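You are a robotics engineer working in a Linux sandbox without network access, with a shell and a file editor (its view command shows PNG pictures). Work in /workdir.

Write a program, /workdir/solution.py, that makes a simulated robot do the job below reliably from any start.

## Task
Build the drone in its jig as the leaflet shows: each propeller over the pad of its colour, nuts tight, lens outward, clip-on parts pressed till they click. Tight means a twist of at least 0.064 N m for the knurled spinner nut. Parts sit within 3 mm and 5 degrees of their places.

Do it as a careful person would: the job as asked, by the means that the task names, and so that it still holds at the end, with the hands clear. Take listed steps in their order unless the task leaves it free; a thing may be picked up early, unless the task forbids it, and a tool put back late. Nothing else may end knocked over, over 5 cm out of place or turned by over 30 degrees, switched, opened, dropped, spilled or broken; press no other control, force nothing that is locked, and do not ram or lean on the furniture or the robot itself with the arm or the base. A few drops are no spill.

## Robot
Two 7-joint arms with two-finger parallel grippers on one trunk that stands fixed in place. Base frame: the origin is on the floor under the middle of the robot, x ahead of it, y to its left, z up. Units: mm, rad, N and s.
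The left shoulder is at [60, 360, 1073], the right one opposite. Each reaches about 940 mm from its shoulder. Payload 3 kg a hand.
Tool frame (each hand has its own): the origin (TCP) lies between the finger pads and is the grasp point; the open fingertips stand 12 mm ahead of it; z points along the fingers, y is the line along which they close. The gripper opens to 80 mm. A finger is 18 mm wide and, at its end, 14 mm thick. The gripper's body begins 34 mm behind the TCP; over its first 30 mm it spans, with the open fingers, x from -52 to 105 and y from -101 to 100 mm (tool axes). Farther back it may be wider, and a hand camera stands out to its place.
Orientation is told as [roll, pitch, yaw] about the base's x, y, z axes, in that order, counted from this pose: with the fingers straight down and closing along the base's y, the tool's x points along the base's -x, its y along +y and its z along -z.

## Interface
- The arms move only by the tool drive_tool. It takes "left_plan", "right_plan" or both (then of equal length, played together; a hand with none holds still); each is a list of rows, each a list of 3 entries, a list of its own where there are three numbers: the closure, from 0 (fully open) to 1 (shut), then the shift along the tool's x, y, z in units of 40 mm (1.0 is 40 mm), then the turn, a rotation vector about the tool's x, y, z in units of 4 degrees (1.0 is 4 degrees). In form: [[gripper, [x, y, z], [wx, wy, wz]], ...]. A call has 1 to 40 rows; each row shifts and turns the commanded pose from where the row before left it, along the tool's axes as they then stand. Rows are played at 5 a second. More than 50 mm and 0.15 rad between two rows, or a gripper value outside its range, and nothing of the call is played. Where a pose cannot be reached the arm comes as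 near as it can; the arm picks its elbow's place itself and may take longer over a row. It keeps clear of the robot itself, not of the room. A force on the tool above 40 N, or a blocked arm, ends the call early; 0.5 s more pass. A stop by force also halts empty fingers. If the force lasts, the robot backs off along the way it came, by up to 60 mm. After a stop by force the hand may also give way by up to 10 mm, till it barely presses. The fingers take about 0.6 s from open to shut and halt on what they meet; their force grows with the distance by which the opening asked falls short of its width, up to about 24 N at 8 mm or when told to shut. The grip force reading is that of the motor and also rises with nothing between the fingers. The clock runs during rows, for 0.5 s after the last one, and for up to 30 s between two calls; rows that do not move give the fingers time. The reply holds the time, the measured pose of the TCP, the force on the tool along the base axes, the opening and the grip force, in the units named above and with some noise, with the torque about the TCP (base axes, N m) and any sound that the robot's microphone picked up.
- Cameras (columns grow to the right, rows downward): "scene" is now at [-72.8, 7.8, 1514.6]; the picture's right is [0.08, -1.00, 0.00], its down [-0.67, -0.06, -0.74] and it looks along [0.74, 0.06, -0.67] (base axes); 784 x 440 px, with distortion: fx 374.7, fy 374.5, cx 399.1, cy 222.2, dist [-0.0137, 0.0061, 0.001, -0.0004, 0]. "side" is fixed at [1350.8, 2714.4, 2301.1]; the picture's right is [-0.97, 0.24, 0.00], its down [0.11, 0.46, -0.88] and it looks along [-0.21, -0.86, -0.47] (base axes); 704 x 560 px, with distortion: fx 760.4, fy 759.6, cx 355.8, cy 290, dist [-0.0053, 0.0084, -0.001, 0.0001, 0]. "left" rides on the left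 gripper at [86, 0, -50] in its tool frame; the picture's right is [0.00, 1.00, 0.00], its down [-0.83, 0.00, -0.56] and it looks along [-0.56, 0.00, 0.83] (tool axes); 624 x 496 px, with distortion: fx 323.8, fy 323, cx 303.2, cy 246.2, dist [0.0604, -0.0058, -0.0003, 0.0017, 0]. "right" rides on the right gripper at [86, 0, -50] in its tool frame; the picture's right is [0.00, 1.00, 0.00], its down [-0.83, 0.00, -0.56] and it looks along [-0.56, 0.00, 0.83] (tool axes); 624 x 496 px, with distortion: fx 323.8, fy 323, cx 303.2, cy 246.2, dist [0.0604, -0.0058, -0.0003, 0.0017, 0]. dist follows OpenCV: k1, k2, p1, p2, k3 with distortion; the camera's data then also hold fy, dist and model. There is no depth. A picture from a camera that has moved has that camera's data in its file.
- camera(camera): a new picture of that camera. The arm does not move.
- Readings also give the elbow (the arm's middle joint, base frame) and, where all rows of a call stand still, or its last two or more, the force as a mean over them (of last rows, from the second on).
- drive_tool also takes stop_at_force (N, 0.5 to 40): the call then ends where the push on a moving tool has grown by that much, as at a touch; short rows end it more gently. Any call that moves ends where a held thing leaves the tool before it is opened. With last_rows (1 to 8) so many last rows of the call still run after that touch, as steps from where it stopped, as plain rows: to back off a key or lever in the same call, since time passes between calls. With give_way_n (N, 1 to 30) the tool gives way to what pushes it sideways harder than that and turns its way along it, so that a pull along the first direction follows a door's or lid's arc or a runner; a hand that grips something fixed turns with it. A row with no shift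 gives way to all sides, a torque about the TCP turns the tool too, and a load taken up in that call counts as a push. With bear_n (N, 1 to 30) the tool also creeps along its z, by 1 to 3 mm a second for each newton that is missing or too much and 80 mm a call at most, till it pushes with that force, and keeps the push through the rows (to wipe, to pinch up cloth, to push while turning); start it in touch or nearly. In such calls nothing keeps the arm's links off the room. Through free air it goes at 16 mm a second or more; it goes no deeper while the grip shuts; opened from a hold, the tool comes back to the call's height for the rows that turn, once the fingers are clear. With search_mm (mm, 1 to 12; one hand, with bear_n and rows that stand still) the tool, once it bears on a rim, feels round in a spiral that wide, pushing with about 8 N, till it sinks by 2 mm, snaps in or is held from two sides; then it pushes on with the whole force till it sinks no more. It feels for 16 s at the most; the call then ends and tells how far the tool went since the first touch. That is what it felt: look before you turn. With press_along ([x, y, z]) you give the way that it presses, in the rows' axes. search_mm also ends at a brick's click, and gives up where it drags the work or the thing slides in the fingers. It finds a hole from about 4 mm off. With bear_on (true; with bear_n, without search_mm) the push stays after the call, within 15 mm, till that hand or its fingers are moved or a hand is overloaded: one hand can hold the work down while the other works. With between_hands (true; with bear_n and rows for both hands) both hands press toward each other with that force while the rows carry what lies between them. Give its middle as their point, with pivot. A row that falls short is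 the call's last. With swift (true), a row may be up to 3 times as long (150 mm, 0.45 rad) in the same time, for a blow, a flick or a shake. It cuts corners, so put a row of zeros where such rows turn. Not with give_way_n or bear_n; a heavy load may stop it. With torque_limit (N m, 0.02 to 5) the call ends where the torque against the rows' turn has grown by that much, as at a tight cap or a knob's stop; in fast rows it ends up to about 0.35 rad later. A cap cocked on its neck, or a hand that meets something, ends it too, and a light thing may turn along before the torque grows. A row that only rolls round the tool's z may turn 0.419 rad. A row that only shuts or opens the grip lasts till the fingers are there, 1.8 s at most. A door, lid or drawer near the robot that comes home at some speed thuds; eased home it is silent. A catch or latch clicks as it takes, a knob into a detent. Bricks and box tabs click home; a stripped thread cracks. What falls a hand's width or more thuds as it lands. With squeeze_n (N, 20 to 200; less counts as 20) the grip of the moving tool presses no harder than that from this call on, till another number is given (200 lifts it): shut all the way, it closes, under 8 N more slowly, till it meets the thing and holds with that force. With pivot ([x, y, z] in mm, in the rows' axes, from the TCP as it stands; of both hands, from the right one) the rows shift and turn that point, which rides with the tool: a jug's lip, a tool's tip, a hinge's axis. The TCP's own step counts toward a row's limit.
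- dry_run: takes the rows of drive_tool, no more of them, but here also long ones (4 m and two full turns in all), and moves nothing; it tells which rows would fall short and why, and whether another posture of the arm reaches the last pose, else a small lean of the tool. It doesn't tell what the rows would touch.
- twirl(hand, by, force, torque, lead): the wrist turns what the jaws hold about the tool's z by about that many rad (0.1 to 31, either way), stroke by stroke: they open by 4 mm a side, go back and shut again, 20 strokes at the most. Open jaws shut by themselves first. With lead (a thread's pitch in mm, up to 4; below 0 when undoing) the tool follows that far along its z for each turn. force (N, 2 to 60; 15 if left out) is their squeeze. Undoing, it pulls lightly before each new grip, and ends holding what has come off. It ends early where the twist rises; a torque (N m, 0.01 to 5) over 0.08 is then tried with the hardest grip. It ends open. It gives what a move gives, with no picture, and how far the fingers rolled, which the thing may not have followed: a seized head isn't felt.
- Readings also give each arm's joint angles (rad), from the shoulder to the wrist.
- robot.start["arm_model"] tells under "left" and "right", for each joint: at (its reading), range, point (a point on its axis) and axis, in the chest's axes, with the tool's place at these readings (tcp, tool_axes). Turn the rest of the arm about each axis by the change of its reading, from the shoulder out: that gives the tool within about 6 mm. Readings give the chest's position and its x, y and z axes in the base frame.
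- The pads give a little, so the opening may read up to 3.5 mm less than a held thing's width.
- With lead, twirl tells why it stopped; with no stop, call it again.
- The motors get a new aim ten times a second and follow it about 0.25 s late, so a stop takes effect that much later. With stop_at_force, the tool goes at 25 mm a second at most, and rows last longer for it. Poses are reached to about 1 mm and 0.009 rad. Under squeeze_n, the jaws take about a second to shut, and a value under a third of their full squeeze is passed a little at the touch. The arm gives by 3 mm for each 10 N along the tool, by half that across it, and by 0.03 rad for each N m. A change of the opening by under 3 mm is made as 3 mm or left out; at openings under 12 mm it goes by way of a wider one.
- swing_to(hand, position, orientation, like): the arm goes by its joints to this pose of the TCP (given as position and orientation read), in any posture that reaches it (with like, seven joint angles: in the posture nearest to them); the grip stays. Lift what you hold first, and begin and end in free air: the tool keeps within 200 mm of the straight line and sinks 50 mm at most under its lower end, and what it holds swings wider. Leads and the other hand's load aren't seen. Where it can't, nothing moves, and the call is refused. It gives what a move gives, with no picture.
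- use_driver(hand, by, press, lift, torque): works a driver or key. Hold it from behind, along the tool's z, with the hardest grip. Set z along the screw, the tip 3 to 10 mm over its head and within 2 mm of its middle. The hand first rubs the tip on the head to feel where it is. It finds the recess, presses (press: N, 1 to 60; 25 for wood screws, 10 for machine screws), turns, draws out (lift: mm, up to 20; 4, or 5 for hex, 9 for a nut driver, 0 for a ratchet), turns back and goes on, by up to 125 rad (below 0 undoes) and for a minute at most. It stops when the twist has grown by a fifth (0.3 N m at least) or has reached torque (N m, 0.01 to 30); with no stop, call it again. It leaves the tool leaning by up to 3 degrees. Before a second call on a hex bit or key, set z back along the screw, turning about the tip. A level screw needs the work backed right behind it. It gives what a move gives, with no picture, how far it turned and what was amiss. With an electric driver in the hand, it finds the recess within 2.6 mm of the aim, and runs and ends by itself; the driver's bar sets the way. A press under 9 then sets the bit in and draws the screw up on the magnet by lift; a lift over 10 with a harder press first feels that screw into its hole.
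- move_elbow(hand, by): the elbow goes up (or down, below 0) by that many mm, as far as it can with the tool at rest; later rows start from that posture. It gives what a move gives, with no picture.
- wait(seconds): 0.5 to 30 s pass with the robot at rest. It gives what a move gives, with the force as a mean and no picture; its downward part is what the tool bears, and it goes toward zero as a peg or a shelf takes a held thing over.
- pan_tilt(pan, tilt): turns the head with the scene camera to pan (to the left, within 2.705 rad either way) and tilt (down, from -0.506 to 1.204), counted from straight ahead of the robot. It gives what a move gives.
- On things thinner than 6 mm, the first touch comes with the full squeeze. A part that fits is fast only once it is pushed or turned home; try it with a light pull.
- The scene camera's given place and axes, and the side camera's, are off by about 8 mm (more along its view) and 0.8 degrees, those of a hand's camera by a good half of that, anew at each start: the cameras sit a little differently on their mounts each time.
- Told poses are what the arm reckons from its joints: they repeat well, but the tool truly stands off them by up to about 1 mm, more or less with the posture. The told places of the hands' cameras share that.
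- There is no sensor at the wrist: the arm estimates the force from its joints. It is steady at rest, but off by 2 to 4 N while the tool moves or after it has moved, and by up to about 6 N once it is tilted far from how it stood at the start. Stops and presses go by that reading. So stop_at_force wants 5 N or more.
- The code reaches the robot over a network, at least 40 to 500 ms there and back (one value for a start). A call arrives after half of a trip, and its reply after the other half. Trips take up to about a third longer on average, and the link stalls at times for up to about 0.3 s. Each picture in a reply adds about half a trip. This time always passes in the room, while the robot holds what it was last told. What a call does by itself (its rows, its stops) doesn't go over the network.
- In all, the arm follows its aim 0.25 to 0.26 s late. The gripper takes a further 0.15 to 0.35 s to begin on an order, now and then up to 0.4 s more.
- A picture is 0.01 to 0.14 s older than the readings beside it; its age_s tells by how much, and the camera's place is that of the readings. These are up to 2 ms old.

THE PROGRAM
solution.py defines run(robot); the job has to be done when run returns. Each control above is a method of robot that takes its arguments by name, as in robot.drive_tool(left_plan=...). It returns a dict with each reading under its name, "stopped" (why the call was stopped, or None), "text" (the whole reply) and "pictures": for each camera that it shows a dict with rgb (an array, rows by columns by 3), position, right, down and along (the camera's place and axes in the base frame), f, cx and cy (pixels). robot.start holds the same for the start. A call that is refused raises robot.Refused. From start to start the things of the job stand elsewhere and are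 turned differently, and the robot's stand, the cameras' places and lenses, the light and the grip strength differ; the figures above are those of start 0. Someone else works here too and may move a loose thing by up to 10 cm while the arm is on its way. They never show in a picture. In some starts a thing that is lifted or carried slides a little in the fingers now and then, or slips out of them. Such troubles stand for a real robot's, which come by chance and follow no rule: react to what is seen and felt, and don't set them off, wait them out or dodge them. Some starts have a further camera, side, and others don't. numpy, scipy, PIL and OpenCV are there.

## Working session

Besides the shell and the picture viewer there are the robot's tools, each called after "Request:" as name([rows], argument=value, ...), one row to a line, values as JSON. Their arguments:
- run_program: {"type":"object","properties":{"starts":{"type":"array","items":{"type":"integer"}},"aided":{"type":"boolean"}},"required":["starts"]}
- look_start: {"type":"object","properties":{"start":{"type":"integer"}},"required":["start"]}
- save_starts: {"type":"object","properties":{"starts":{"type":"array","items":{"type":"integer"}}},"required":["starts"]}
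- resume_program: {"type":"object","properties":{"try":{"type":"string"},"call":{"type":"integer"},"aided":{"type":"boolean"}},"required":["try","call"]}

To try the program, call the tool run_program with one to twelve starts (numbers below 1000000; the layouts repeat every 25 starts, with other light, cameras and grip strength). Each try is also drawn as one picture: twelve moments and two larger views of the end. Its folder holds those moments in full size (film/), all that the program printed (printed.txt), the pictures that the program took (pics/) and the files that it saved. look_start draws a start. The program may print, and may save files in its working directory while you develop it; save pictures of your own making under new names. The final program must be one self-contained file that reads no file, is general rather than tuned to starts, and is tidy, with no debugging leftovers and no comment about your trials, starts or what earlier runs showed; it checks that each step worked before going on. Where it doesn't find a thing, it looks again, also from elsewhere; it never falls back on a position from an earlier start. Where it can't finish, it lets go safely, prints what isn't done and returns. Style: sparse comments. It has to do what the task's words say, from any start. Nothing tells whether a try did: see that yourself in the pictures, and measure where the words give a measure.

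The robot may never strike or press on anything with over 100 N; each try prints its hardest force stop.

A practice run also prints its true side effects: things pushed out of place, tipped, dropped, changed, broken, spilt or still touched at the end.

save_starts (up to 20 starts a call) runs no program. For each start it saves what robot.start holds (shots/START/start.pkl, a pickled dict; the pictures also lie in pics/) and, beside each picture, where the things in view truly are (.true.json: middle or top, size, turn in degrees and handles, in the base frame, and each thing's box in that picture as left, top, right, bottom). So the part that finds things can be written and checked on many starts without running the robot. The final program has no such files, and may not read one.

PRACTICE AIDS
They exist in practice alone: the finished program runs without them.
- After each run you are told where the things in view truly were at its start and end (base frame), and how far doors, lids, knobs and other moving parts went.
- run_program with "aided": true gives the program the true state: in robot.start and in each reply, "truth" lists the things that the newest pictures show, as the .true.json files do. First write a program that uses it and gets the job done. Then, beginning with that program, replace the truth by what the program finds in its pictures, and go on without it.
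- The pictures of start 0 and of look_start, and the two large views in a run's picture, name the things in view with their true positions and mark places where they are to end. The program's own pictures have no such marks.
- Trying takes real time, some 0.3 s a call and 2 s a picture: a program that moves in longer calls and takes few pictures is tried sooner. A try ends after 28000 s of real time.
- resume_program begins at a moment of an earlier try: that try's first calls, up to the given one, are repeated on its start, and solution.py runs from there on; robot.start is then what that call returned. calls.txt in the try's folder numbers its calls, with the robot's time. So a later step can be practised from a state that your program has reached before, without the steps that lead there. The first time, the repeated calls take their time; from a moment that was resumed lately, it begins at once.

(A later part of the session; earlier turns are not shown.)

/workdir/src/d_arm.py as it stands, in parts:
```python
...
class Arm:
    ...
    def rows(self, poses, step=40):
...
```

Request:
run_program(starts=[124,125,126,127,128,129,130,131,132,133,134,135])

```text
start 124: the program ran to its end; ended at 1620 s after 662 calls; force stops 0; side effects: none; picture: runs/036_start124/film.png
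truly, at the start (base frame, mm): motor middle [609.0, -117.0, 757.0], turned -88.0 degrees; propeller middle [646.0, 368.0, 760.0], turned -99.0 degrees; motor middle [611.0, -182.0, 757.0], turned -88.0 degrees; propeller middle [715.0, 356.0, 760.0], turned -99.0 degrees; motor middle [674.0, -114.0, 757.0], turned -88.0 degrees; propeller middle [784.0, 345.0, 760.0], turned -99.0 degrees; motor middle [676.0, -179.0, 757.0], turned -88.0 degrees; propeller middle [853.0, 333.0, 760.0], turned -99.0 degrees; power board middle [749.0, -112.0, 752.0], turned -88.0 degrees; flight board middle [751.0, -187.0, 752.0], turned -88.0 degrees; knurled spinner nut middle [629.0, 267.0, 758.0], turned -99.0 degrees; knurled spinner nut middle [698.0, 256.0, 758.0], turned -99.0 degrees; knurled spinner nut middle [768.0, 244.0, 758.0], turned -99.0 degrees; knurled spinner nut middle [837.0, 233.0, 758.0], turned -99.0 degrees; nose camera middle [614.0, -252.0, 758.0], turned -88.0 degrees; canopy middle [834.0, -112.0, 767.0], turned -88.0 degrees
truly, at the end (base frame, mm): motor middle [856.0, -32.0, 791.0], turned -39.0 degrees; propeller middle [855.0, -32.0, 805.0], turned 91.0 degrees; motor middle [856.0, 158.0, 791.0], turned -37.0 degrees; propeller middle [685.0, -32.0, 805.0], turned -91.0 degrees; motor middle [686.0, 158.0, 791.0], turned -123.0 degrees; propeller middle [856.0, 158.0, 805.0], turned -88.0 degrees; motor middle [685.0, -32.0, 791.0], turned -93.0 degrees; propeller middle [686.0, 158.0, 805.0], turned 90.0 degrees; knurled spinner nut middle [856.0, 158.0, 821.0], turned 148.0 degrees; knurled spinner nut middle [855.0, -32.0, 821.0], turned -20.0 degrees; knurled spinner nut middle [685.0, -32.0, 821.0], turned 161.0 degrees; knurled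 spinner nut middle [686.0, 158.0, 821.0], turned 171.0 degrees; nose camera middle [700.0, 63.0, 793.0], turned -90.0 degrees; canopy middle [754.0, 63.0, 802.0], turned -90.0 degrees; flight battery middle [820.0, 63.0, 796.0], turned -90.0 degrees; position puck middle [754.0, 63.0, 821.0], turned -17.0 degrees
The drone is built.

start 125: the program ran to its end; ended at 1859 s after 677 calls; force stops 0; side effects: none; picture: runs/036_start125/film.png
truly, at the start (base frame, mm): motor middle [673.0, -139.0, 757.0], turned -83.0 degrees; propeller middle [626.0, 396.0, 760.0], turned -98.0 degrees; motor middle [680.0, -203.0, 757.0], turned -83.0 degrees; propeller middle [696.0, 386.0, 760.0], turned -98.0 degrees; motor middle [737.0, -131.0, 757.0], turned -83.0 degrees; propeller middle [765.0, 377.0, 760.0], turned -98.0 degrees; motor middle [745.0, -196.0, 757.0], turned -83.0 degrees; propeller middle [834.0, 367.0, 760.0], turned -98.0 degrees; power board middle [812.0, -122.0, 752.0], turned -83.0 degrees; flight board middle [820.0, -197.0, 752.0], turned -83.0 degrees; knurled spinner nut middle [613.0, 294.0, 758.0], turned -98.0 degrees; knurled spinner nut middle [682.0, 285.0, 758.0], turned -98.0 degrees; knurled spinner nut middle [751.0, 276.0, 758.0], turned -98.0 degrees; knurled spinner nut middle [821.0, 266.0, 758.0], turned -98.0 degrees; nose camera middle [689.0, -273.0, 758.0], turned -83.0 degrees; canopy middle [896.0, -115.0, 767.0], turned -83.0 degrees
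truly, at the end (base frame, mm): motor middle [855.0, 157.0, 791.0], turned -78.0 degrees; propeller middle [856.0, -33.0, 805.0], turned 90.0 degrees; motor middle [685.0, 158.0, 791.0], turned -14.0 degrees; propeller middle [685.0, -32.0, 805.0], turned -91.0 degrees; motor middle [855.0, -33.0, 791.0], turned -14.0 degrees; propeller middle [856.0, 157.0, 805.0], turned -91.0 degrees; motor middle [685.0, -32.0, 791.0], turned -64.0 degrees; propeller middle [686.0, 158.0, 805.0], turned 90.0 degrees; knurled spinner nut middle [856.0, -32.0, 821.0], turned -138.0 degrees; knurled spinner nut middle [686.0, -32.0, 821.0], turned -148.0 degrees; knurled spinner nut middle [856.0, 158.0, 821.0], turned 12.0 degrees; knurled spinner nut middle [686.0, 158.0, 821.0], turned -168.0 degrees; nose camera middle [700.0, 63.0, 793.0], turned -90.0 degrees; canopy middle [755.0, 63.0, 802.0], turned -89.0 degrees; flight battery middle [821.0, 63.0, 796.0], turned -90.0 degrees; position puck middle [755.0, 63.0, 821.0], turned -34.0 degrees
The drone is built.

start 126: the program ran to its end; ended at 1784 s after 708 calls; force stops 0; side effects: none; picture: runs/036_start126/film.png
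truly, at the start (base frame, mm): motor middle [687.0, -115.0, 757.0], turned -92.0 degrees; propeller middle [601.0, 400.0, 760.0], turned -88.0 degrees; motor middle [685.0, -180.0, 757.0], turned -92.0 degrees; propeller middle [671.0, 402.0, 760.0], turned -88.0 degrees; motor middle [752.0, -117.0, 757.0], turned -92.0 degrees; propeller middle [741.0, 405.0, 760.0], turned -88.0 degrees; motor middle [750.0, -182.0, 757.0], turned -92.0 degrees; propeller middle [811.0, 407.0, 760.0], turned -88.0 degrees; power board middle [827.0, -119.0, 752.0], turned -92.0 degrees; flight board middle [825.0, -194.0, 752.0], turned -92.0 degrees; knurled spinner nut middle [605.0, 298.0, 758.0], turned -88.0 degrees; knurled spinner nut middle [675.0, 300.0, 758.0], turned -88.0 degrees; knurled spinner nut middle [745.0, 303.0, 758.0], turned -88.0 degrees; knurled spinner nut middle [815.0, 305.0, 758.0], turned -88.0 degrees; nose camera middle [684.0, -250.0, 758.0], turned -92.0 degrees; canopy middle [912.0, -124.0, 767.0], turned -92.0 degrees
truly, at the end (base frame, mm): motor middle [855.0, 156.0, 791.0], turned -131.0 degrees; propeller middle [686.0, 156.0, 805.0], turned 90.0 degrees; motor middle [856.0, -33.0, 791.0], turned -10.0 degrees; propeller middle [686.0, -34.0, 805.0], turned -92.0 degrees; motor middle [686.0, 156.0, 791.0], turned -75.0 degrees; propeller middle [856.0, 156.0, 805.0], turned 91.0 degrees; motor middle [686.0, -34.0, 791.0], turned -71.0 degrees; propeller middle [856.0, -33.0, 805.0], turned 91.0 degrees; knurled spinner nut middle [855.0, -33.0, 821.0], turned -128.0 degrees; knurled spinner nut middle [856.0, 157.0, 821.0], turned 146.0 degrees; knurled spinner nut middle [685.0, -33.0, 821.0], turned -119.0 degrees; knurled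 spinner nut middle [686.0, 157.0, 821.0], turned -124.0 degrees; nose camera middle [700.0, 62.0, 793.0], turned -90.0 degrees; canopy middle [755.0, 62.0, 802.0], turned -90.0 degrees; flight battery middle [820.0, 62.0, 796.0], turned -90.0 degrees; position puck middle [755.0, 62.0, 821.0], turned -42.0 degrees
The drone is built.

start 127: the program ran to its end; ended at 1501 s after 656 calls; force stops 0; side effects: none; picture: runs/036_start127/film.png
truly, at the start (base frame, mm): motor middle [634.0, -124.0, 757.0], turned -91.0 degrees; propeller middle [660.0, 403.0, 760.0], turned -92.0 degrees; motor middle [633.0, -189.0, 757.0], turned -91.0 degrees; propeller middle [730.0, 401.0, 760.0], turned -92.0 degrees; motor middle [699.0, -125.0, 757.0], turned -91.0 degrees; propeller middle [800.0, 399.0, 760.0], turned -92.0 degrees; motor middle [698.0, -190.0, 757.0], turned -91.0 degrees; propeller middle [870.0, 397.0, 760.0], turned -92.0 degrees; power board middle [774.0, -126.0, 752.0], turned -91.0 degrees; flight board middle [772.0, -201.0, 752.0], turned -91.0 degrees; knurled spinner nut middle [656.0, 301.0, 758.0], turned -92.0 degrees; knurled spinner nut middle [726.0, 299.0, 758.0], turned -92.0 degrees; knurled spinner nut middle [796.0, 297.0, 758.0], turned -92.0 degrees; knurled spinner nut middle [866.0, 295.0, 758.0], turned -92.0 degrees; nose camera middle [632.0, -259.0, 758.0], turned -91.0 degrees; canopy middle [859.0, -130.0, 767.0], turned -91.0 degrees
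truly, at the end (base frame, mm): motor middle [685.0, -32.0, 791.0], turned -84.0 degrees; propeller middle [855.0, -33.0, 805.0], turned 90.0 degrees; motor middle [855.0, 157.0, 791.0], turned -51.0 degrees; propeller middle [684.0, -32.0, 805.0], turned -91.0 degrees; motor middle [685.0, 158.0, 791.0], turned -60.0 degrees; propeller middle [855.0, 157.0, 805.0], turned 91.0 degrees; motor middle [854.0, -34.0, 791.0], turned -32.0 degrees; propeller middle [685.0, 158.0, 805.0], turned -91.0 degrees; knurled spinner nut middle [685.0, -32.0, 821.0], turned -142.0 degrees; knurled spinner nut middle [855.0, -33.0, 821.0], turned 169.0 degrees; knurled spinner nut middle [686.0, 158.0, 821.0], turned 129.0 degrees; nose camera middle [699.0, 62.0, 793.0], turned -90.0 degrees; canopy middle [754.0, 62.0, 802.0], turned -90.0 degrees; flight battery middle [820.0, 62.0, 796.0], turned -90.0 degrees; position puck middle [754.0, 62.0, 821.0], turned -31.0 degrees; tail aerial middle [867.0, 62.0, 815.0], turned -111.0 degrees
The drone is built.

start 128: the program ran to its end; ended at 1564 s after 657 calls; force stops 0; side effects: none; picture: runs/036_start128/film.png
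truly, at the start (base frame, mm): motor middle [657.0, -111.0, 757.0], turned -94.0 degrees; propeller middle [639.0, 359.0, 760.0], turned -81.0 degrees; motor middle [652.0, -176.0, 757.0], turned -94.0 degrees; propeller middle [708.0, 370.0, 760.0], turned -81.0 degrees; motor middle [722.0, -116.0, 757.0], turned -94.0 degrees; propeller middle [777.0, 381.0, 760.0], turned -81.0 degrees; motor middle [717.0, -180.0, 757.0], turned -94.0 degrees; propeller middle [846.0, 392.0, 760.0], turned -81.0 degrees; power board middle [796.0, -121.0, 752.0], turned -94.0 degrees; flight board middle [791.0, -196.0, 752.0], turned -94.0 degrees; knurled spinner nut middle [655.0, 258.0, 758.0], turned -81.0 degrees; knurled spinner nut middle [724.0, 269.0, 758.0], turned -81.0 degrees; knurled spinner nut middle [793.0, 280.0, 758.0], turned -81.0 degrees; knurled spinner nut middle [863.0, 291.0, 758.0], turned -81.0 degrees; nose camera middle [647.0, -245.0, 758.0], turned -94.0 degrees; canopy middle [881.0, -130.0, 767.0], turned -94.0 degrees
truly, at the end (base frame, mm): motor middle [686.0, 156.0, 791.0], turned -130.0 degrees; propeller middle [856.0, -33.0, 805.0], turned 92.0 degrees; motor middle [856.0, 156.0, 791.0], turned -64.0 degrees; propeller middle [686.0, -34.0, 805.0], turned -92.0 degrees; motor middle [685.0, -33.0, 791.0], turned -49.0 degrees; propeller middle [855.0, 157.0, 805.0], turned 92.0 degrees; motor middle [855.0, -33.0, 791.0], turned -34.0 degrees; propeller middle [685.0, 157.0, 805.0], turned -90.0 degrees; knurled spinner nut middle [685.0, -33.0, 821.0], turned 159.0 degrees; knurled spinner nut middle [855.0, -33.0, 821.0], turned -41.0 degrees; knurled spinner nut middle [686.0, 157.0, 821.0], turned -162.0 degrees; knurled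 spinner nut middle [856.0, 157.0, 821.0], turned -72.0 degrees; nose camera middle [700.0, 62.0, 793.0], turned -90.0 degrees; canopy middle [755.0, 62.0, 802.0], turned -90.0 degrees; flight battery middle [820.0, 62.0, 797.0], turned -90.0 degrees; position puck middle [755.0, 62.0, 821.0], turned -34.0 degrees
The drone is built.

start 129: the program ran to its end; ended at 1774 s after 753 calls; force stops 0; side effects: none; picture: runs/036_start129/film.png
truly, at the start (base frame, mm): motor middle [598.0, -158.0, 757.0], turned -90.0 degrees; propeller middle [610.0, 333.0, 760.0], turned -87.0 degrees; motor middle [598.0, -223.0, 757.0], turned -90.0 degrees; propeller middle [679.0, 337.0, 760.0], turned -87.0 degrees; motor middle [663.0, -158.0, 757.0], turned -90.0 degrees; propeller middle [749.0, 341.0, 760.0], turned -87.0 degrees; motor middle [663.0, -223.0, 757.0], turned -90.0 degrees; propeller middle [819.0, 344.0, 760.0], turned -87.0 degrees; power board middle [738.0, -158.0, 752.0], turned -90.0 degrees; flight board middle [738.0, -233.0, 752.0], turned -90.0 degrees; knurled spinner nut middle [615.0, 231.0, 758.0], turned -87.0 degrees; knurled spinner nut middle [685.0, 235.0, 758.0], turned -87.0 degrees; knurled spinner nut middle [755.0, 239.0, 758.0], turned -87.0 degrees; knurled spinner nut middle [825.0, 243.0, 758.0], turned -87.0 degrees; nose camera middle [598.0, -293.0, 758.0], turned -90.0 degrees; canopy middle [823.0, -161.0, 767.0], turned -90.0 degrees
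truly, at the end (base frame, mm): motor middle [685.0, -32.0, 791.0], turned -81.0 degrees; propeller middle [856.0, -32.0, 805.0], turned 90.0 degrees; motor middle [855.0, 158.0, 791.0], turned -58.0 degrees; propeller middle [686.0, -32.0, 805.0], turned -90.0 degrees; motor middle [856.0, -32.0, 791.0], turned -20.0 degrees; propeller middle [856.0, 158.0, 805.0], turned -91.0 degrees; motor middle [686.0, 158.0, 791.0], turned -40.0 degrees; propeller middle [686.0, 158.0, 805.0], turned 89.0 degrees; knurled spinner nut middle [686.0, -32.0, 821.0], turned 103.0 degrees; knurled spinner nut middle [686.0, 158.0, 821.0], turned -159.0 degrees; knurled spinner nut middle [856.0, 158.0, 821.0], turned -7.0 degrees; nose camera middle [700.0, 63.0, 793.0], turned -90.0 degrees; canopy middle [755.0, 63.0, 802.0], turned -90.0 degrees; flight battery middle [820.0, 63.0, 796.0], turned -90.0 degrees; position puck middle [755.0, 63.0, 821.0], turned -10.0 degrees; tail aerial middle [868.0, 63.0, 815.0], turned -119.0 degrees
the right arm was stopped: stopped in row 3 (right hand): the held thing left the tool; the commanded pose is now the measured one.
The drone is built.

start 130: the program ran to its end; ended at 1609 s after 691 calls; force stops 0; side effects: none; picture: runs/036_start130/film.png
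truly, at the start (base frame, mm): motor middle [651.0, -131.0, 757.0], turned -96.0 degrees; propeller middle [637.0, 399.0, 760.0], turned -102.0 degrees; motor middle [644.0, -196.0, 757.0], turned -96.0 degrees; propeller middle [706.0, 384.0, 760.0], turned -102.0 degrees; motor middle [715.0, -139.0, 757.0], turned -96.0 degrees; propeller middle [774.0, 369.0, 760.0], turned -102.0 degrees; motor middle [708.0, -203.0, 757.0], turned -96.0 degrees; propeller middle [842.0, 354.0, 760.0], turned -102.0 degrees; power board middle [790.0, -147.0, 752.0], turned -96.0 degrees; flight board middle [782.0, -221.0, 752.0], turned -96.0 degrees; knurled spinner nut middle [615.0, 300.0, 758.0], turned -102.0 degrees; knurled spinner nut middle [684.0, 284.0, 758.0], turned -102.0 degrees; knurled spinner nut middle [752.0, 269.0, 758.0], turned -102.0 degrees; knurled spinner nut middle [821.0, 254.0, 758.0], turned -102.0 degrees; nose camera middle [636.0, -266.0, 758.0], turned -96.0 degrees; canopy middle [874.0, -159.0, 767.0], turned -96.0 degrees
truly, at the end (base frame, mm): motor middle [856.0, 157.0, 791.0], turned -109.0 degrees; propeller middle [855.0, -33.0, 805.0], turned 91.0 degrees; motor middle [855.0, -33.0, 791.0], turned -3.0 degrees; propeller middle [685.0, -32.0, 805.0], turned -93.0 degrees; motor middle [686.0, 158.0, 791.0], turned -46.0 degrees; propeller middle [856.0, 157.0, 805.0], turned -89.0 degrees; motor middle [685.0, -32.0, 791.0], turned -94.0 degrees; propeller middle [686.0, 158.0, 805.0], turned 89.0 degrees; knurled spinner nut middle [856.0, 157.0, 821.0], turned 167.0 degrees; knurled spinner nut middle [855.0, -33.0, 821.0], turned -43.0 degrees; knurled spinner nut middle [685.0, -32.0, 821.0], turned -152.0 degrees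; knurled spinner nut middle [686.0, 158.0, 821.0], turned 179.0 degrees; nose camera middle [699.0, 63.0, 793.0], turned -90.0 degrees; canopy middle [754.0, 62.0, 802.0], turned -90.0 degrees; flight battery middle [820.0, 62.0, 796.0], turned -90.0 degrees; position puck middle [754.0, 62.0, 821.0], turned -25.0 degrees
the right arm was stopped: stopped in row 7 (right hand): the held thing left the tool; the commanded pose is now the measured one.
the left arm was stopped: stopped in row 9 (left hand): the held thing left the tool; the commanded pose is now the measured one.
The drone is built.

start 131: the program ran to its end; ended at 1505 s after 643 calls; force stops 0; side effects: none; picture: runs/036_start131/film.png
truly, at the start (base frame, mm): motor middle [593.0, -99.0, 757.0], turned -91.0 degrees; propeller middle [684.0, 405.0, 760.0], turned -93.0 degrees; motor middle [592.0, -164.0, 757.0], turned -91.0 degrees; propeller middle [754.0, 401.0, 760.0], turned -93.0 degrees; motor middle [658.0, -99.0, 757.0], turned -91.0 degrees; propeller middle [824.0, 398.0, 760.0], turned -93.0 degrees; motor middle [657.0, -164.0, 757.0], turned -91.0 degrees; propeller middle [894.0, 394.0, 760.0], turned -93.0 degrees; power board middle [733.0, -100.0, 752.0], turned -91.0 degrees; flight board middle [732.0, -175.0, 752.0], turned -91.0 degrees; knurled spinner nut middle [679.0, 303.0, 758.0], turned -93.0 degrees; knurled spinner nut middle [749.0, 299.0, 758.0], turned -93.0 degrees; knurled spinner nut middle [819.0, 296.0, 758.0], turned -93.0 degrees; knurled spinner nut middle [889.0, 292.0, 758.0], turned -93.0 degrees; nose camera middle [591.0, -234.0, 758.0], turned -91.0 degrees; canopy middle [818.0, -104.0, 767.0], turned -91.0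 degrees
truly, at the end (base frame, mm): motor middle [854.0, -34.0, 791.0], turned -46.0 degrees; propeller middle [854.0, -34.0, 805.0], turned 91.0 degrees; motor middle [856.0, 157.0, 791.0], turned -51.0 degrees; propeller middle [684.0, -32.0, 805.0], turned -92.0 degrees; motor middle [686.0, 158.0, 791.0], turned -123.0 degrees; propeller middle [855.0, 157.0, 805.0], turned 92.0 degrees; motor middle [684.0, -32.0, 791.0], turned -92.0 degrees; propeller middle [686.0, 158.0, 805.0], turned -91.0 degrees; knurled spinner nut middle [684.0, -32.0, 821.0], turned 140.0 degrees; knurled spinner nut middle [854.0, -33.0, 821.0], turned -1.0 degrees; knurled spinner nut middle [856.0, 157.0, 821.0], turned 164.0 degrees; knurled spinner nut middle [686.0, 158.0, 821.0], turned -40.0 degrees; nose camera middle [699.0, 63.0, 793.0], turned -91.0 degrees; canopy middle [754.0, 62.0, 802.0], turned -90.0 degrees; flight battery middle [820.0, 62.0, 796.0], turned 90.0 degrees; position puck middle [754.0, 62.0, 821.0], turned -20.0 degrees
the battery does not stand as it seemed.
The drone is built.

start 132: the program ran to its end; ended at 1546 s after 668 calls; force stops 0; side effects: none; picture: runs/036_start132/film.png
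truly, at the start (base frame, mm): motor middle [610.0, -147.0, 757.0], turned -88.0 degrees; propeller middle [642.0, 334.0, 760.0], turned -87.0 degrees; motor middle [613.0, -212.0, 757.0], turned -88.0 degrees; propeller middle [712.0, 337.0, 760.0], turned -87.0 degrees; motor middle [675.0, -145.0, 757.0], turned -88.0 degrees; propeller middle [782.0, 340.0, 760.0], turned -87.0 degrees; motor middle [678.0, -210.0, 757.0], turned -88.0 degrees; propeller middle [852.0, 343.0, 760.0], turned -87.0 degrees; power board middle [750.0, -142.0, 752.0], turned -88.0 degrees; flight board middle [753.0, -216.0, 752.0], turned -88.0 degrees; knurled spinner nut middle [647.0, 232.0, 758.0], turned -87.0 degrees; knurled spinner nut middle [717.0, 235.0, 758.0], turned -87.0 degrees; knurled spinner nut middle [787.0, 238.0, 758.0], turned -87.0 degrees; knurled spinner nut middle [857.0, 241.0, 758.0], turned -87.0 degrees; nose camera middle [616.0, -282.0, 758.0], turned -88.0 degrees; canopy middle [835.0, -141.0, 767.0], turned -88.0 degrees
truly, at the end (base frame, mm): motor middle [854.0, -34.0, 791.0], turned 33.0 degrees; propeller middle [855.0, -34.0, 805.0], turned 89.0 degrees; motor middle [855.0, 157.0, 791.0], turned -56.0 degrees; propeller middle [684.0, -32.0, 805.0], turned -92.0 degrees; motor middle [686.0, 158.0, 791.0], turned -56.0 degrees; propeller middle [856.0, 157.0, 805.0], turned -92.0 degrees; motor middle [684.0, -32.0, 791.0], turned -69.0 degrees; propeller middle [686.0, 158.0, 805.0], turned 91.0 degrees; knurled spinner nut middle [684.0, -32.0, 821.0], turned 12.0 degrees; knurled spinner nut middle [854.0, -33.0, 821.0], turned -18.0 degrees; knurled spinner nut middle [856.0, 157.0, 821.0], turned -177.0 degrees; knurled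 spinner nut middle [686.0, 158.0, 821.0], turned 12.0 degrees; nose camera middle [699.0, 63.0, 793.0], turned -90.0 degrees; canopy middle [754.0, 63.0, 802.0], turned -90.0 degrees; flight battery middle [820.0, 62.0, 797.0], turned -90.0 degrees; position puck middle [754.0, 63.0, 821.0], turned -18.0 degrees
The drone is built.

start 133: the program ran to its end; ended at 1436 s after 627 calls; force stops 0; side effects: none; picture: runs/036_start133/film.png
truly, at the start (base frame, mm): motor middle [634.0, -143.0, 757.0], turned -87.0 degrees; propeller middle [678.0, 381.0, 760.0], turned -96.0 degrees; motor middle [638.0, -208.0, 757.0], turned -87.0 degrees; propeller middle [747.0, 374.0, 760.0], turned -96.0 degrees; motor middle [699.0, -140.0, 757.0], turned -87.0 degrees; propeller middle [817.0, 366.0, 760.0], turned -96.0 degrees; motor middle [702.0, -205.0, 757.0], turned -87.0 degrees; propeller middle [886.0, 358.0, 760.0], turned -96.0 degrees; power board middle [774.0, -135.0, 752.0], turned -87.0 degrees; flight board middle [778.0, -210.0, 752.0], turned -87.0 degrees; knurled spinner nut middle [667.0, 280.0, 758.0], turned -96.0 degrees; knurled spinner nut middle [736.0, 272.0, 758.0], turned -96.0 degrees; knurled spinner nut middle [806.0, 265.0, 758.0], turned -96.0 degrees; knurled spinner nut middle [875.0, 257.0, 758.0], turned -96.0 degrees; nose camera middle [642.0, -278.0, 758.0], turned -87.0 degrees; canopy middle [859.0, -134.0, 767.0], turned -87.0 degrees
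truly, at the end (base frame, mm): motor middle [686.0, -33.0, 791.0], turned -79.0 degrees; propeller middle [856.0, -33.0, 805.0], turned 92.0 degrees; motor middle [856.0, 157.0, 791.0], turned -54.0 degrees; propeller middle [686.0, -33.0, 805.0], turned -93.0 degrees; motor middle [855.0, -33.0, 791.0], turned -16.0 degrees; propeller middle [856.0, 157.0, 805.0], turned 87.0 degrees; motor middle [686.0, 157.0, 791.0], turned -48.0 degrees; propeller middle [686.0, 157.0, 805.0], turned -89.0 degrees; knurled spinner nut middle [855.0, -33.0, 821.0], turned 12.0 degrees; knurled spinner nut middle [856.0, 157.0, 821.0], turned -166.0 degrees; knurled spinner nut middle [685.0, -33.0, 821.0], turned -177.0 degrees; knurled spinner nut middle [686.0, 157.0, 821.0], turned -6.0 degrees; nose camera middle [700.0, 62.0, 793.0], turned -90.0 degrees; canopy middle [754.0, 62.0, 802.0], turned -89.0 degrees; flight battery middle [820.0, 62.0, 796.0], turned -90.0 degrees; position puck middle [754.0, 62.0, 821.0], turned -26.0 degrees
The drone is built.

start 134: the program ran to its end; ended at 2001 s after 842 calls; force stops 0; side effects: none; picture: runs/036_start134/film.png
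truly, at the start (base frame, mm): motor middle [679.0, -130.0, 757.0], turned -97.0 degrees; propeller middle [618.0, 331.0, 760.0], turned -84.0 degrees; motor middle [671.0, -195.0, 757.0], turned -97.0 degrees; propeller middle [687.0, 338.0, 760.0], turned -84.0 degrees; motor middle [743.0, -139.0, 757.0], turned -97.0 degrees; propeller middle [757.0, 345.0, 760.0], turned -84.0 degrees; motor middle [735.0, -203.0, 757.0], turned -97.0 degrees; propeller middle [827.0, 352.0, 760.0], turned -84.0 degrees; power board middle [818.0, -148.0, 752.0], turned -97.0 degrees; flight board middle [808.0, -223.0, 752.0], turned -97.0 degrees; knurled spinner nut middle [628.0, 230.0, 758.0], turned -84.0 degrees; knurled spinner nut middle [697.0, 237.0, 758.0], turned -84.0 degrees; knurled spinner nut middle [767.0, 244.0, 758.0], turned -84.0 degrees; knurled spinner nut middle [837.0, 251.0, 758.0], turned -84.0 degrees; nose camera middle [662.0, -264.0, 758.0], turned -97.0 degrees; canopy middle [902.0, -162.0, 767.0], turned -97.0 degrees
truly, at the end (base frame, mm): motor middle [856.0, 157.0, 791.0], turned -56.0 degrees; propeller middle [856.0, -33.0, 805.0], turned 90.0 degrees; motor middle [686.0, 157.0, 791.0], turned -56.0 degrees; propeller middle [685.0, -32.0, 805.0], turned -90.0 degrees; motor middle [855.0, -33.0, 791.0], turned -47.0 degrees; propeller middle [856.0, 157.0, 805.0], turned -89.0 degrees; motor middle [685.0, -32.0, 791.0], turned -78.0 degrees; propeller middle [685.0, 157.0, 805.0], turned 91.0 degrees; knurled spinner nut middle [855.0, -33.0, 821.0], turned -74.0 degrees; knurled spinner nut middle [685.0, -33.0, 821.0], turned -154.0 degrees; knurled spinner nut middle [856.0, 157.0, 821.0], turned -174.0 degrees; knurled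 spinner nut middle [686.0, 157.0, 821.0], turned -174.0 degrees; nose camera middle [699.0, 62.0, 793.0], turned -90.0 degrees; canopy middle [754.0, 62.0, 802.0], turned -90.0 degrees; flight battery middle [820.0, 62.0, 796.0], turned -90.0 degrees; position puck middle [754.0, 62.0, 821.0], turned -37.0 degrees
the right arm was stopped: stopped in row 8 (right hand): the held thing left the tool; the commanded pose is now the measured one.
the right arm was stopped: stopped in row 3 (right hand): the held thing left the tool; the commanded pose is now the measured one.
the left arm was stopped: stopped in row 4 (left hand): the held thing left the tool; the commanded pose is now the measured one.
The drone is built.

start 135: the program ran to its end; ended at 1543 s after 655 calls; force stops 0; side effects: none; picture: runs/036_start135/film.png
truly, at the start (base frame, mm): motor middle [655.0, -139.0, 757.0], turned -93.0 degrees; propeller middle [678.0, 342.0, 760.0], turned -94.0 degrees; motor middle [652.0, -204.0, 757.0], turned -93.0 degrees; propeller middle [748.0, 337.0, 760.0], turned -94.0 degrees; motor middle [720.0, -142.0, 757.0], turned -93.0 degrees; propeller middle [818.0, 333.0, 760.0], turned -94.0 degrees; motor middle [717.0, -207.0, 757.0], turned -93.0 degrees; propeller middle [888.0, 328.0, 760.0], turned -94.0 degrees; power board middle [795.0, -146.0, 752.0], turned -93.0 degrees; flight board middle [791.0, -221.0, 752.0], turned -93.0 degrees; knurled spinner nut middle [671.0, 240.0, 758.0], turned -94.0 degrees; knurled spinner nut middle [741.0, 235.0, 758.0], turned -94.0 degrees; knurled spinner nut middle [811.0, 231.0, 758.0], turned -94.0 degrees; knurled spinner nut middle [881.0, 226.0, 758.0], turned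 -94.0 degrees; nose camera middle [649.0, -274.0, 758.0], turned -93.0 degrees; canopy middle [879.0, -153.0, 767.0], turned -93.0 degrees
truly, at the end (base frame, mm): motor middle [856.0, -33.0, 791.0], turned -3.0 degrees; propeller middle [856.0, -33.0, 805.0], turned 91.0 degrees; motor middle [856.0, 157.0, 791.0], turned -53.0 degrees; propeller middle [686.0, -33.0, 805.0], turned -93.0 degrees; motor middle [685.0, 158.0, 791.0], turned -70.0 degrees; propeller middle [856.0, 157.0, 805.0], turned -90.0 degrees; motor middle [686.0, -33.0, 791.0], turned -73.0 degrees; propeller middle [685.0, 158.0, 805.0], turned -93.0 degrees; knurled spinner nut middle [685.0, -33.0, 821.0], turned 136.0 degrees; knurled spinner nut middle [855.0, -33.0, 821.0], turned -54.0 degrees; knurled spinner nut middle [856.0, 157.0, 821.0], turned -3.0 degrees; knurled spinner nut middle [686.0, 157.0, 821.0], turned -3.0 degrees; nose camera middle [700.0, 62.0, 793.0], turned -90.0 degrees; canopy middle [755.0, 62.0, 802.0], turned -90.0 degrees; flight battery middle [820.0, 62.0, 796.0], turned -90.0 degrees; position puck middle [755.0, 62.0, 821.0], turned -33.0 degrees
the motor does not stand as it seemed.
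The drone is built.
```

```bash
cd /workdir && cmp <(cat src/*.py) solution.py && echo same && ls runs/036_start127 runs/036_start127/film && ls runs/036_start127/pics | tail -4 && for s in 124 125 126 127 128 129 130 131 132 133 134 135; do echo "$s: $(cat runs/036_start$s/printed.txt | cut -c1-60 | tr '\n' '|')"; done
```

```text
same
runs/036_start127:
calls.txt
film
film.png
pics
printed.txt
solution.py

runs/036_start127/film:
00_0s.png
01_54s.png
02_94s.png
03_156s.png
04_249s.png
05_344s.png
06_533s.png
07_703s.png
08_873s.png
09_1083s.png
10_1276s.png
11_1501s.png
714_right.json
714_right.png
718_left.json
718_left.png
124: The drone is built.|
125: The drone is built.|
126: The drone is built.|
127: The drone is built.|
128: The drone is built.|
129: the right arm was stopped: stopped in row 3 (right hand): th|The drone is built.|
130: the right arm was stopped: stopped in row 7 (right hand): th|the left arm was stopped: stopped in row 9 (left hand): the |The drone is built.|
131: the battery does not stand as it seemed.|The drone is built.|
132: The drone is built.|
133: The drone is built.|
134: the right arm was stopped: stopped in row 8 (right hand): th|the right arm was stopped: stopped in row 3 (right hand): th|the left arm was stopped: stopped in row 4 (left hand): the |The drone is built.|
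135: the motor does not stand as it seemed.|The drone is built.|
```

View /workdir/runs/036_start127/film.png

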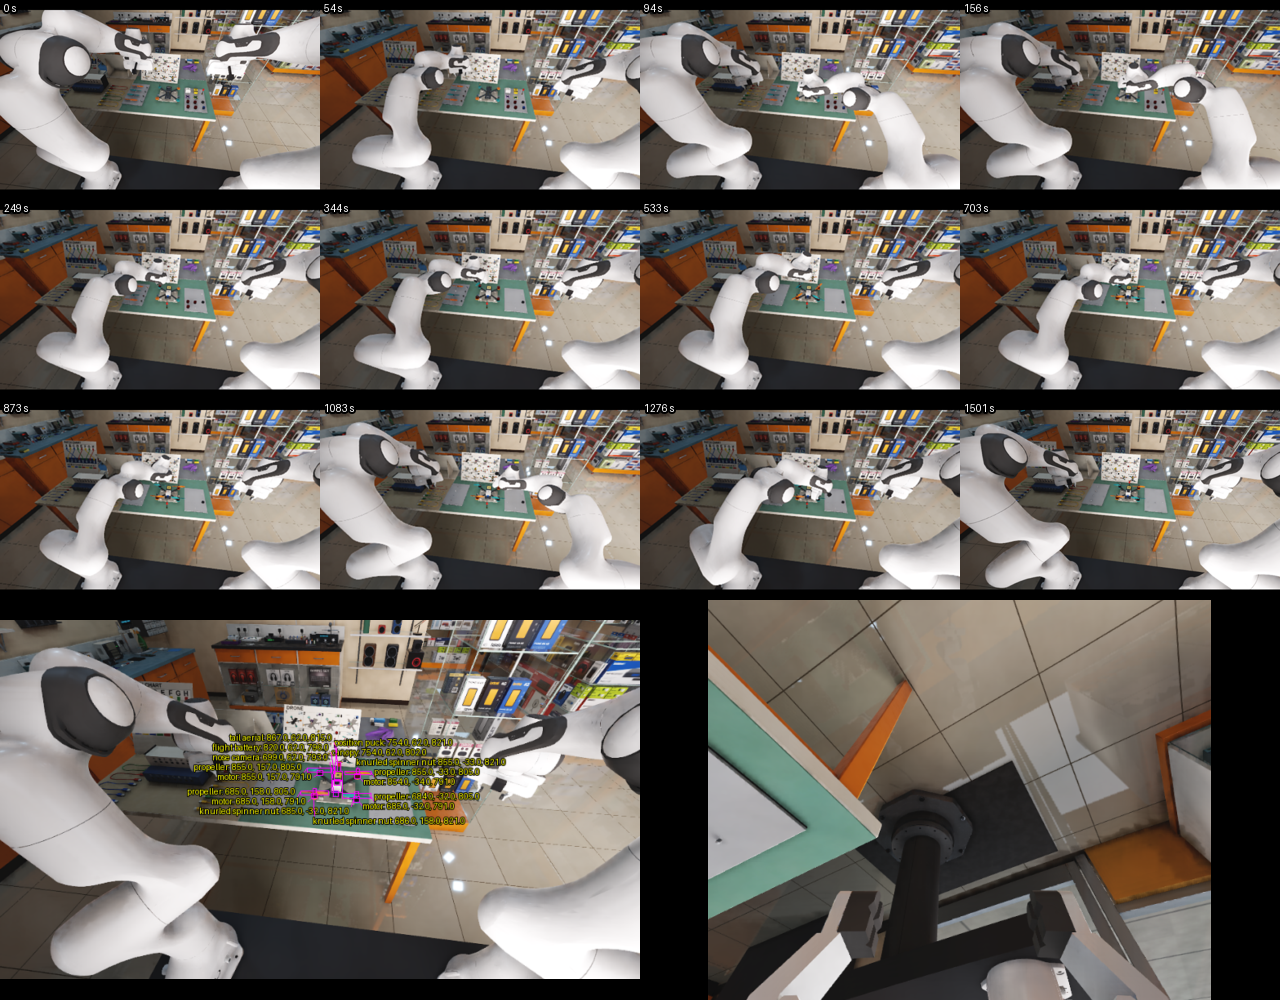

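```bash
cd /workdir && cat > dev/t40.py <<'EOF'
# the last four hand pictures of each try
import sys,os,cv2,numpy as np
run=sys.argv[1]; rows=[]
for s in sys.argv[3:]:
    d=f'/workdir/runs/{run}_start{s}/pics'
    fs=sorted((f for f in os.listdir(d) if f.endswith('.png')),key=lambda f:int(f.split('_')[0]))[-4:]
    ims=[]
    for f in fs:
        im=cv2.resize(cv2.imread(f'{d}/{f}'),(400,318),interpolation=cv2.INTER_AREA); cv2.putText(im,f'{s} {f[:-4]}',(4,16),0,.55,(0,255,255),2); ims.append(im)
    rows.append(np.hstack(ims))
cv2.imwrite(sys.argv[2],np.vstack(rows))
EOF
python3 dev/t40.py 036 v/a.png 124 125 126 127; python3 dev/t40.py 036 v/b.png 128 129 130 131; python3 dev/t40.py 036 v/c.png 132 133 134 135
```

```text
(no output)
```

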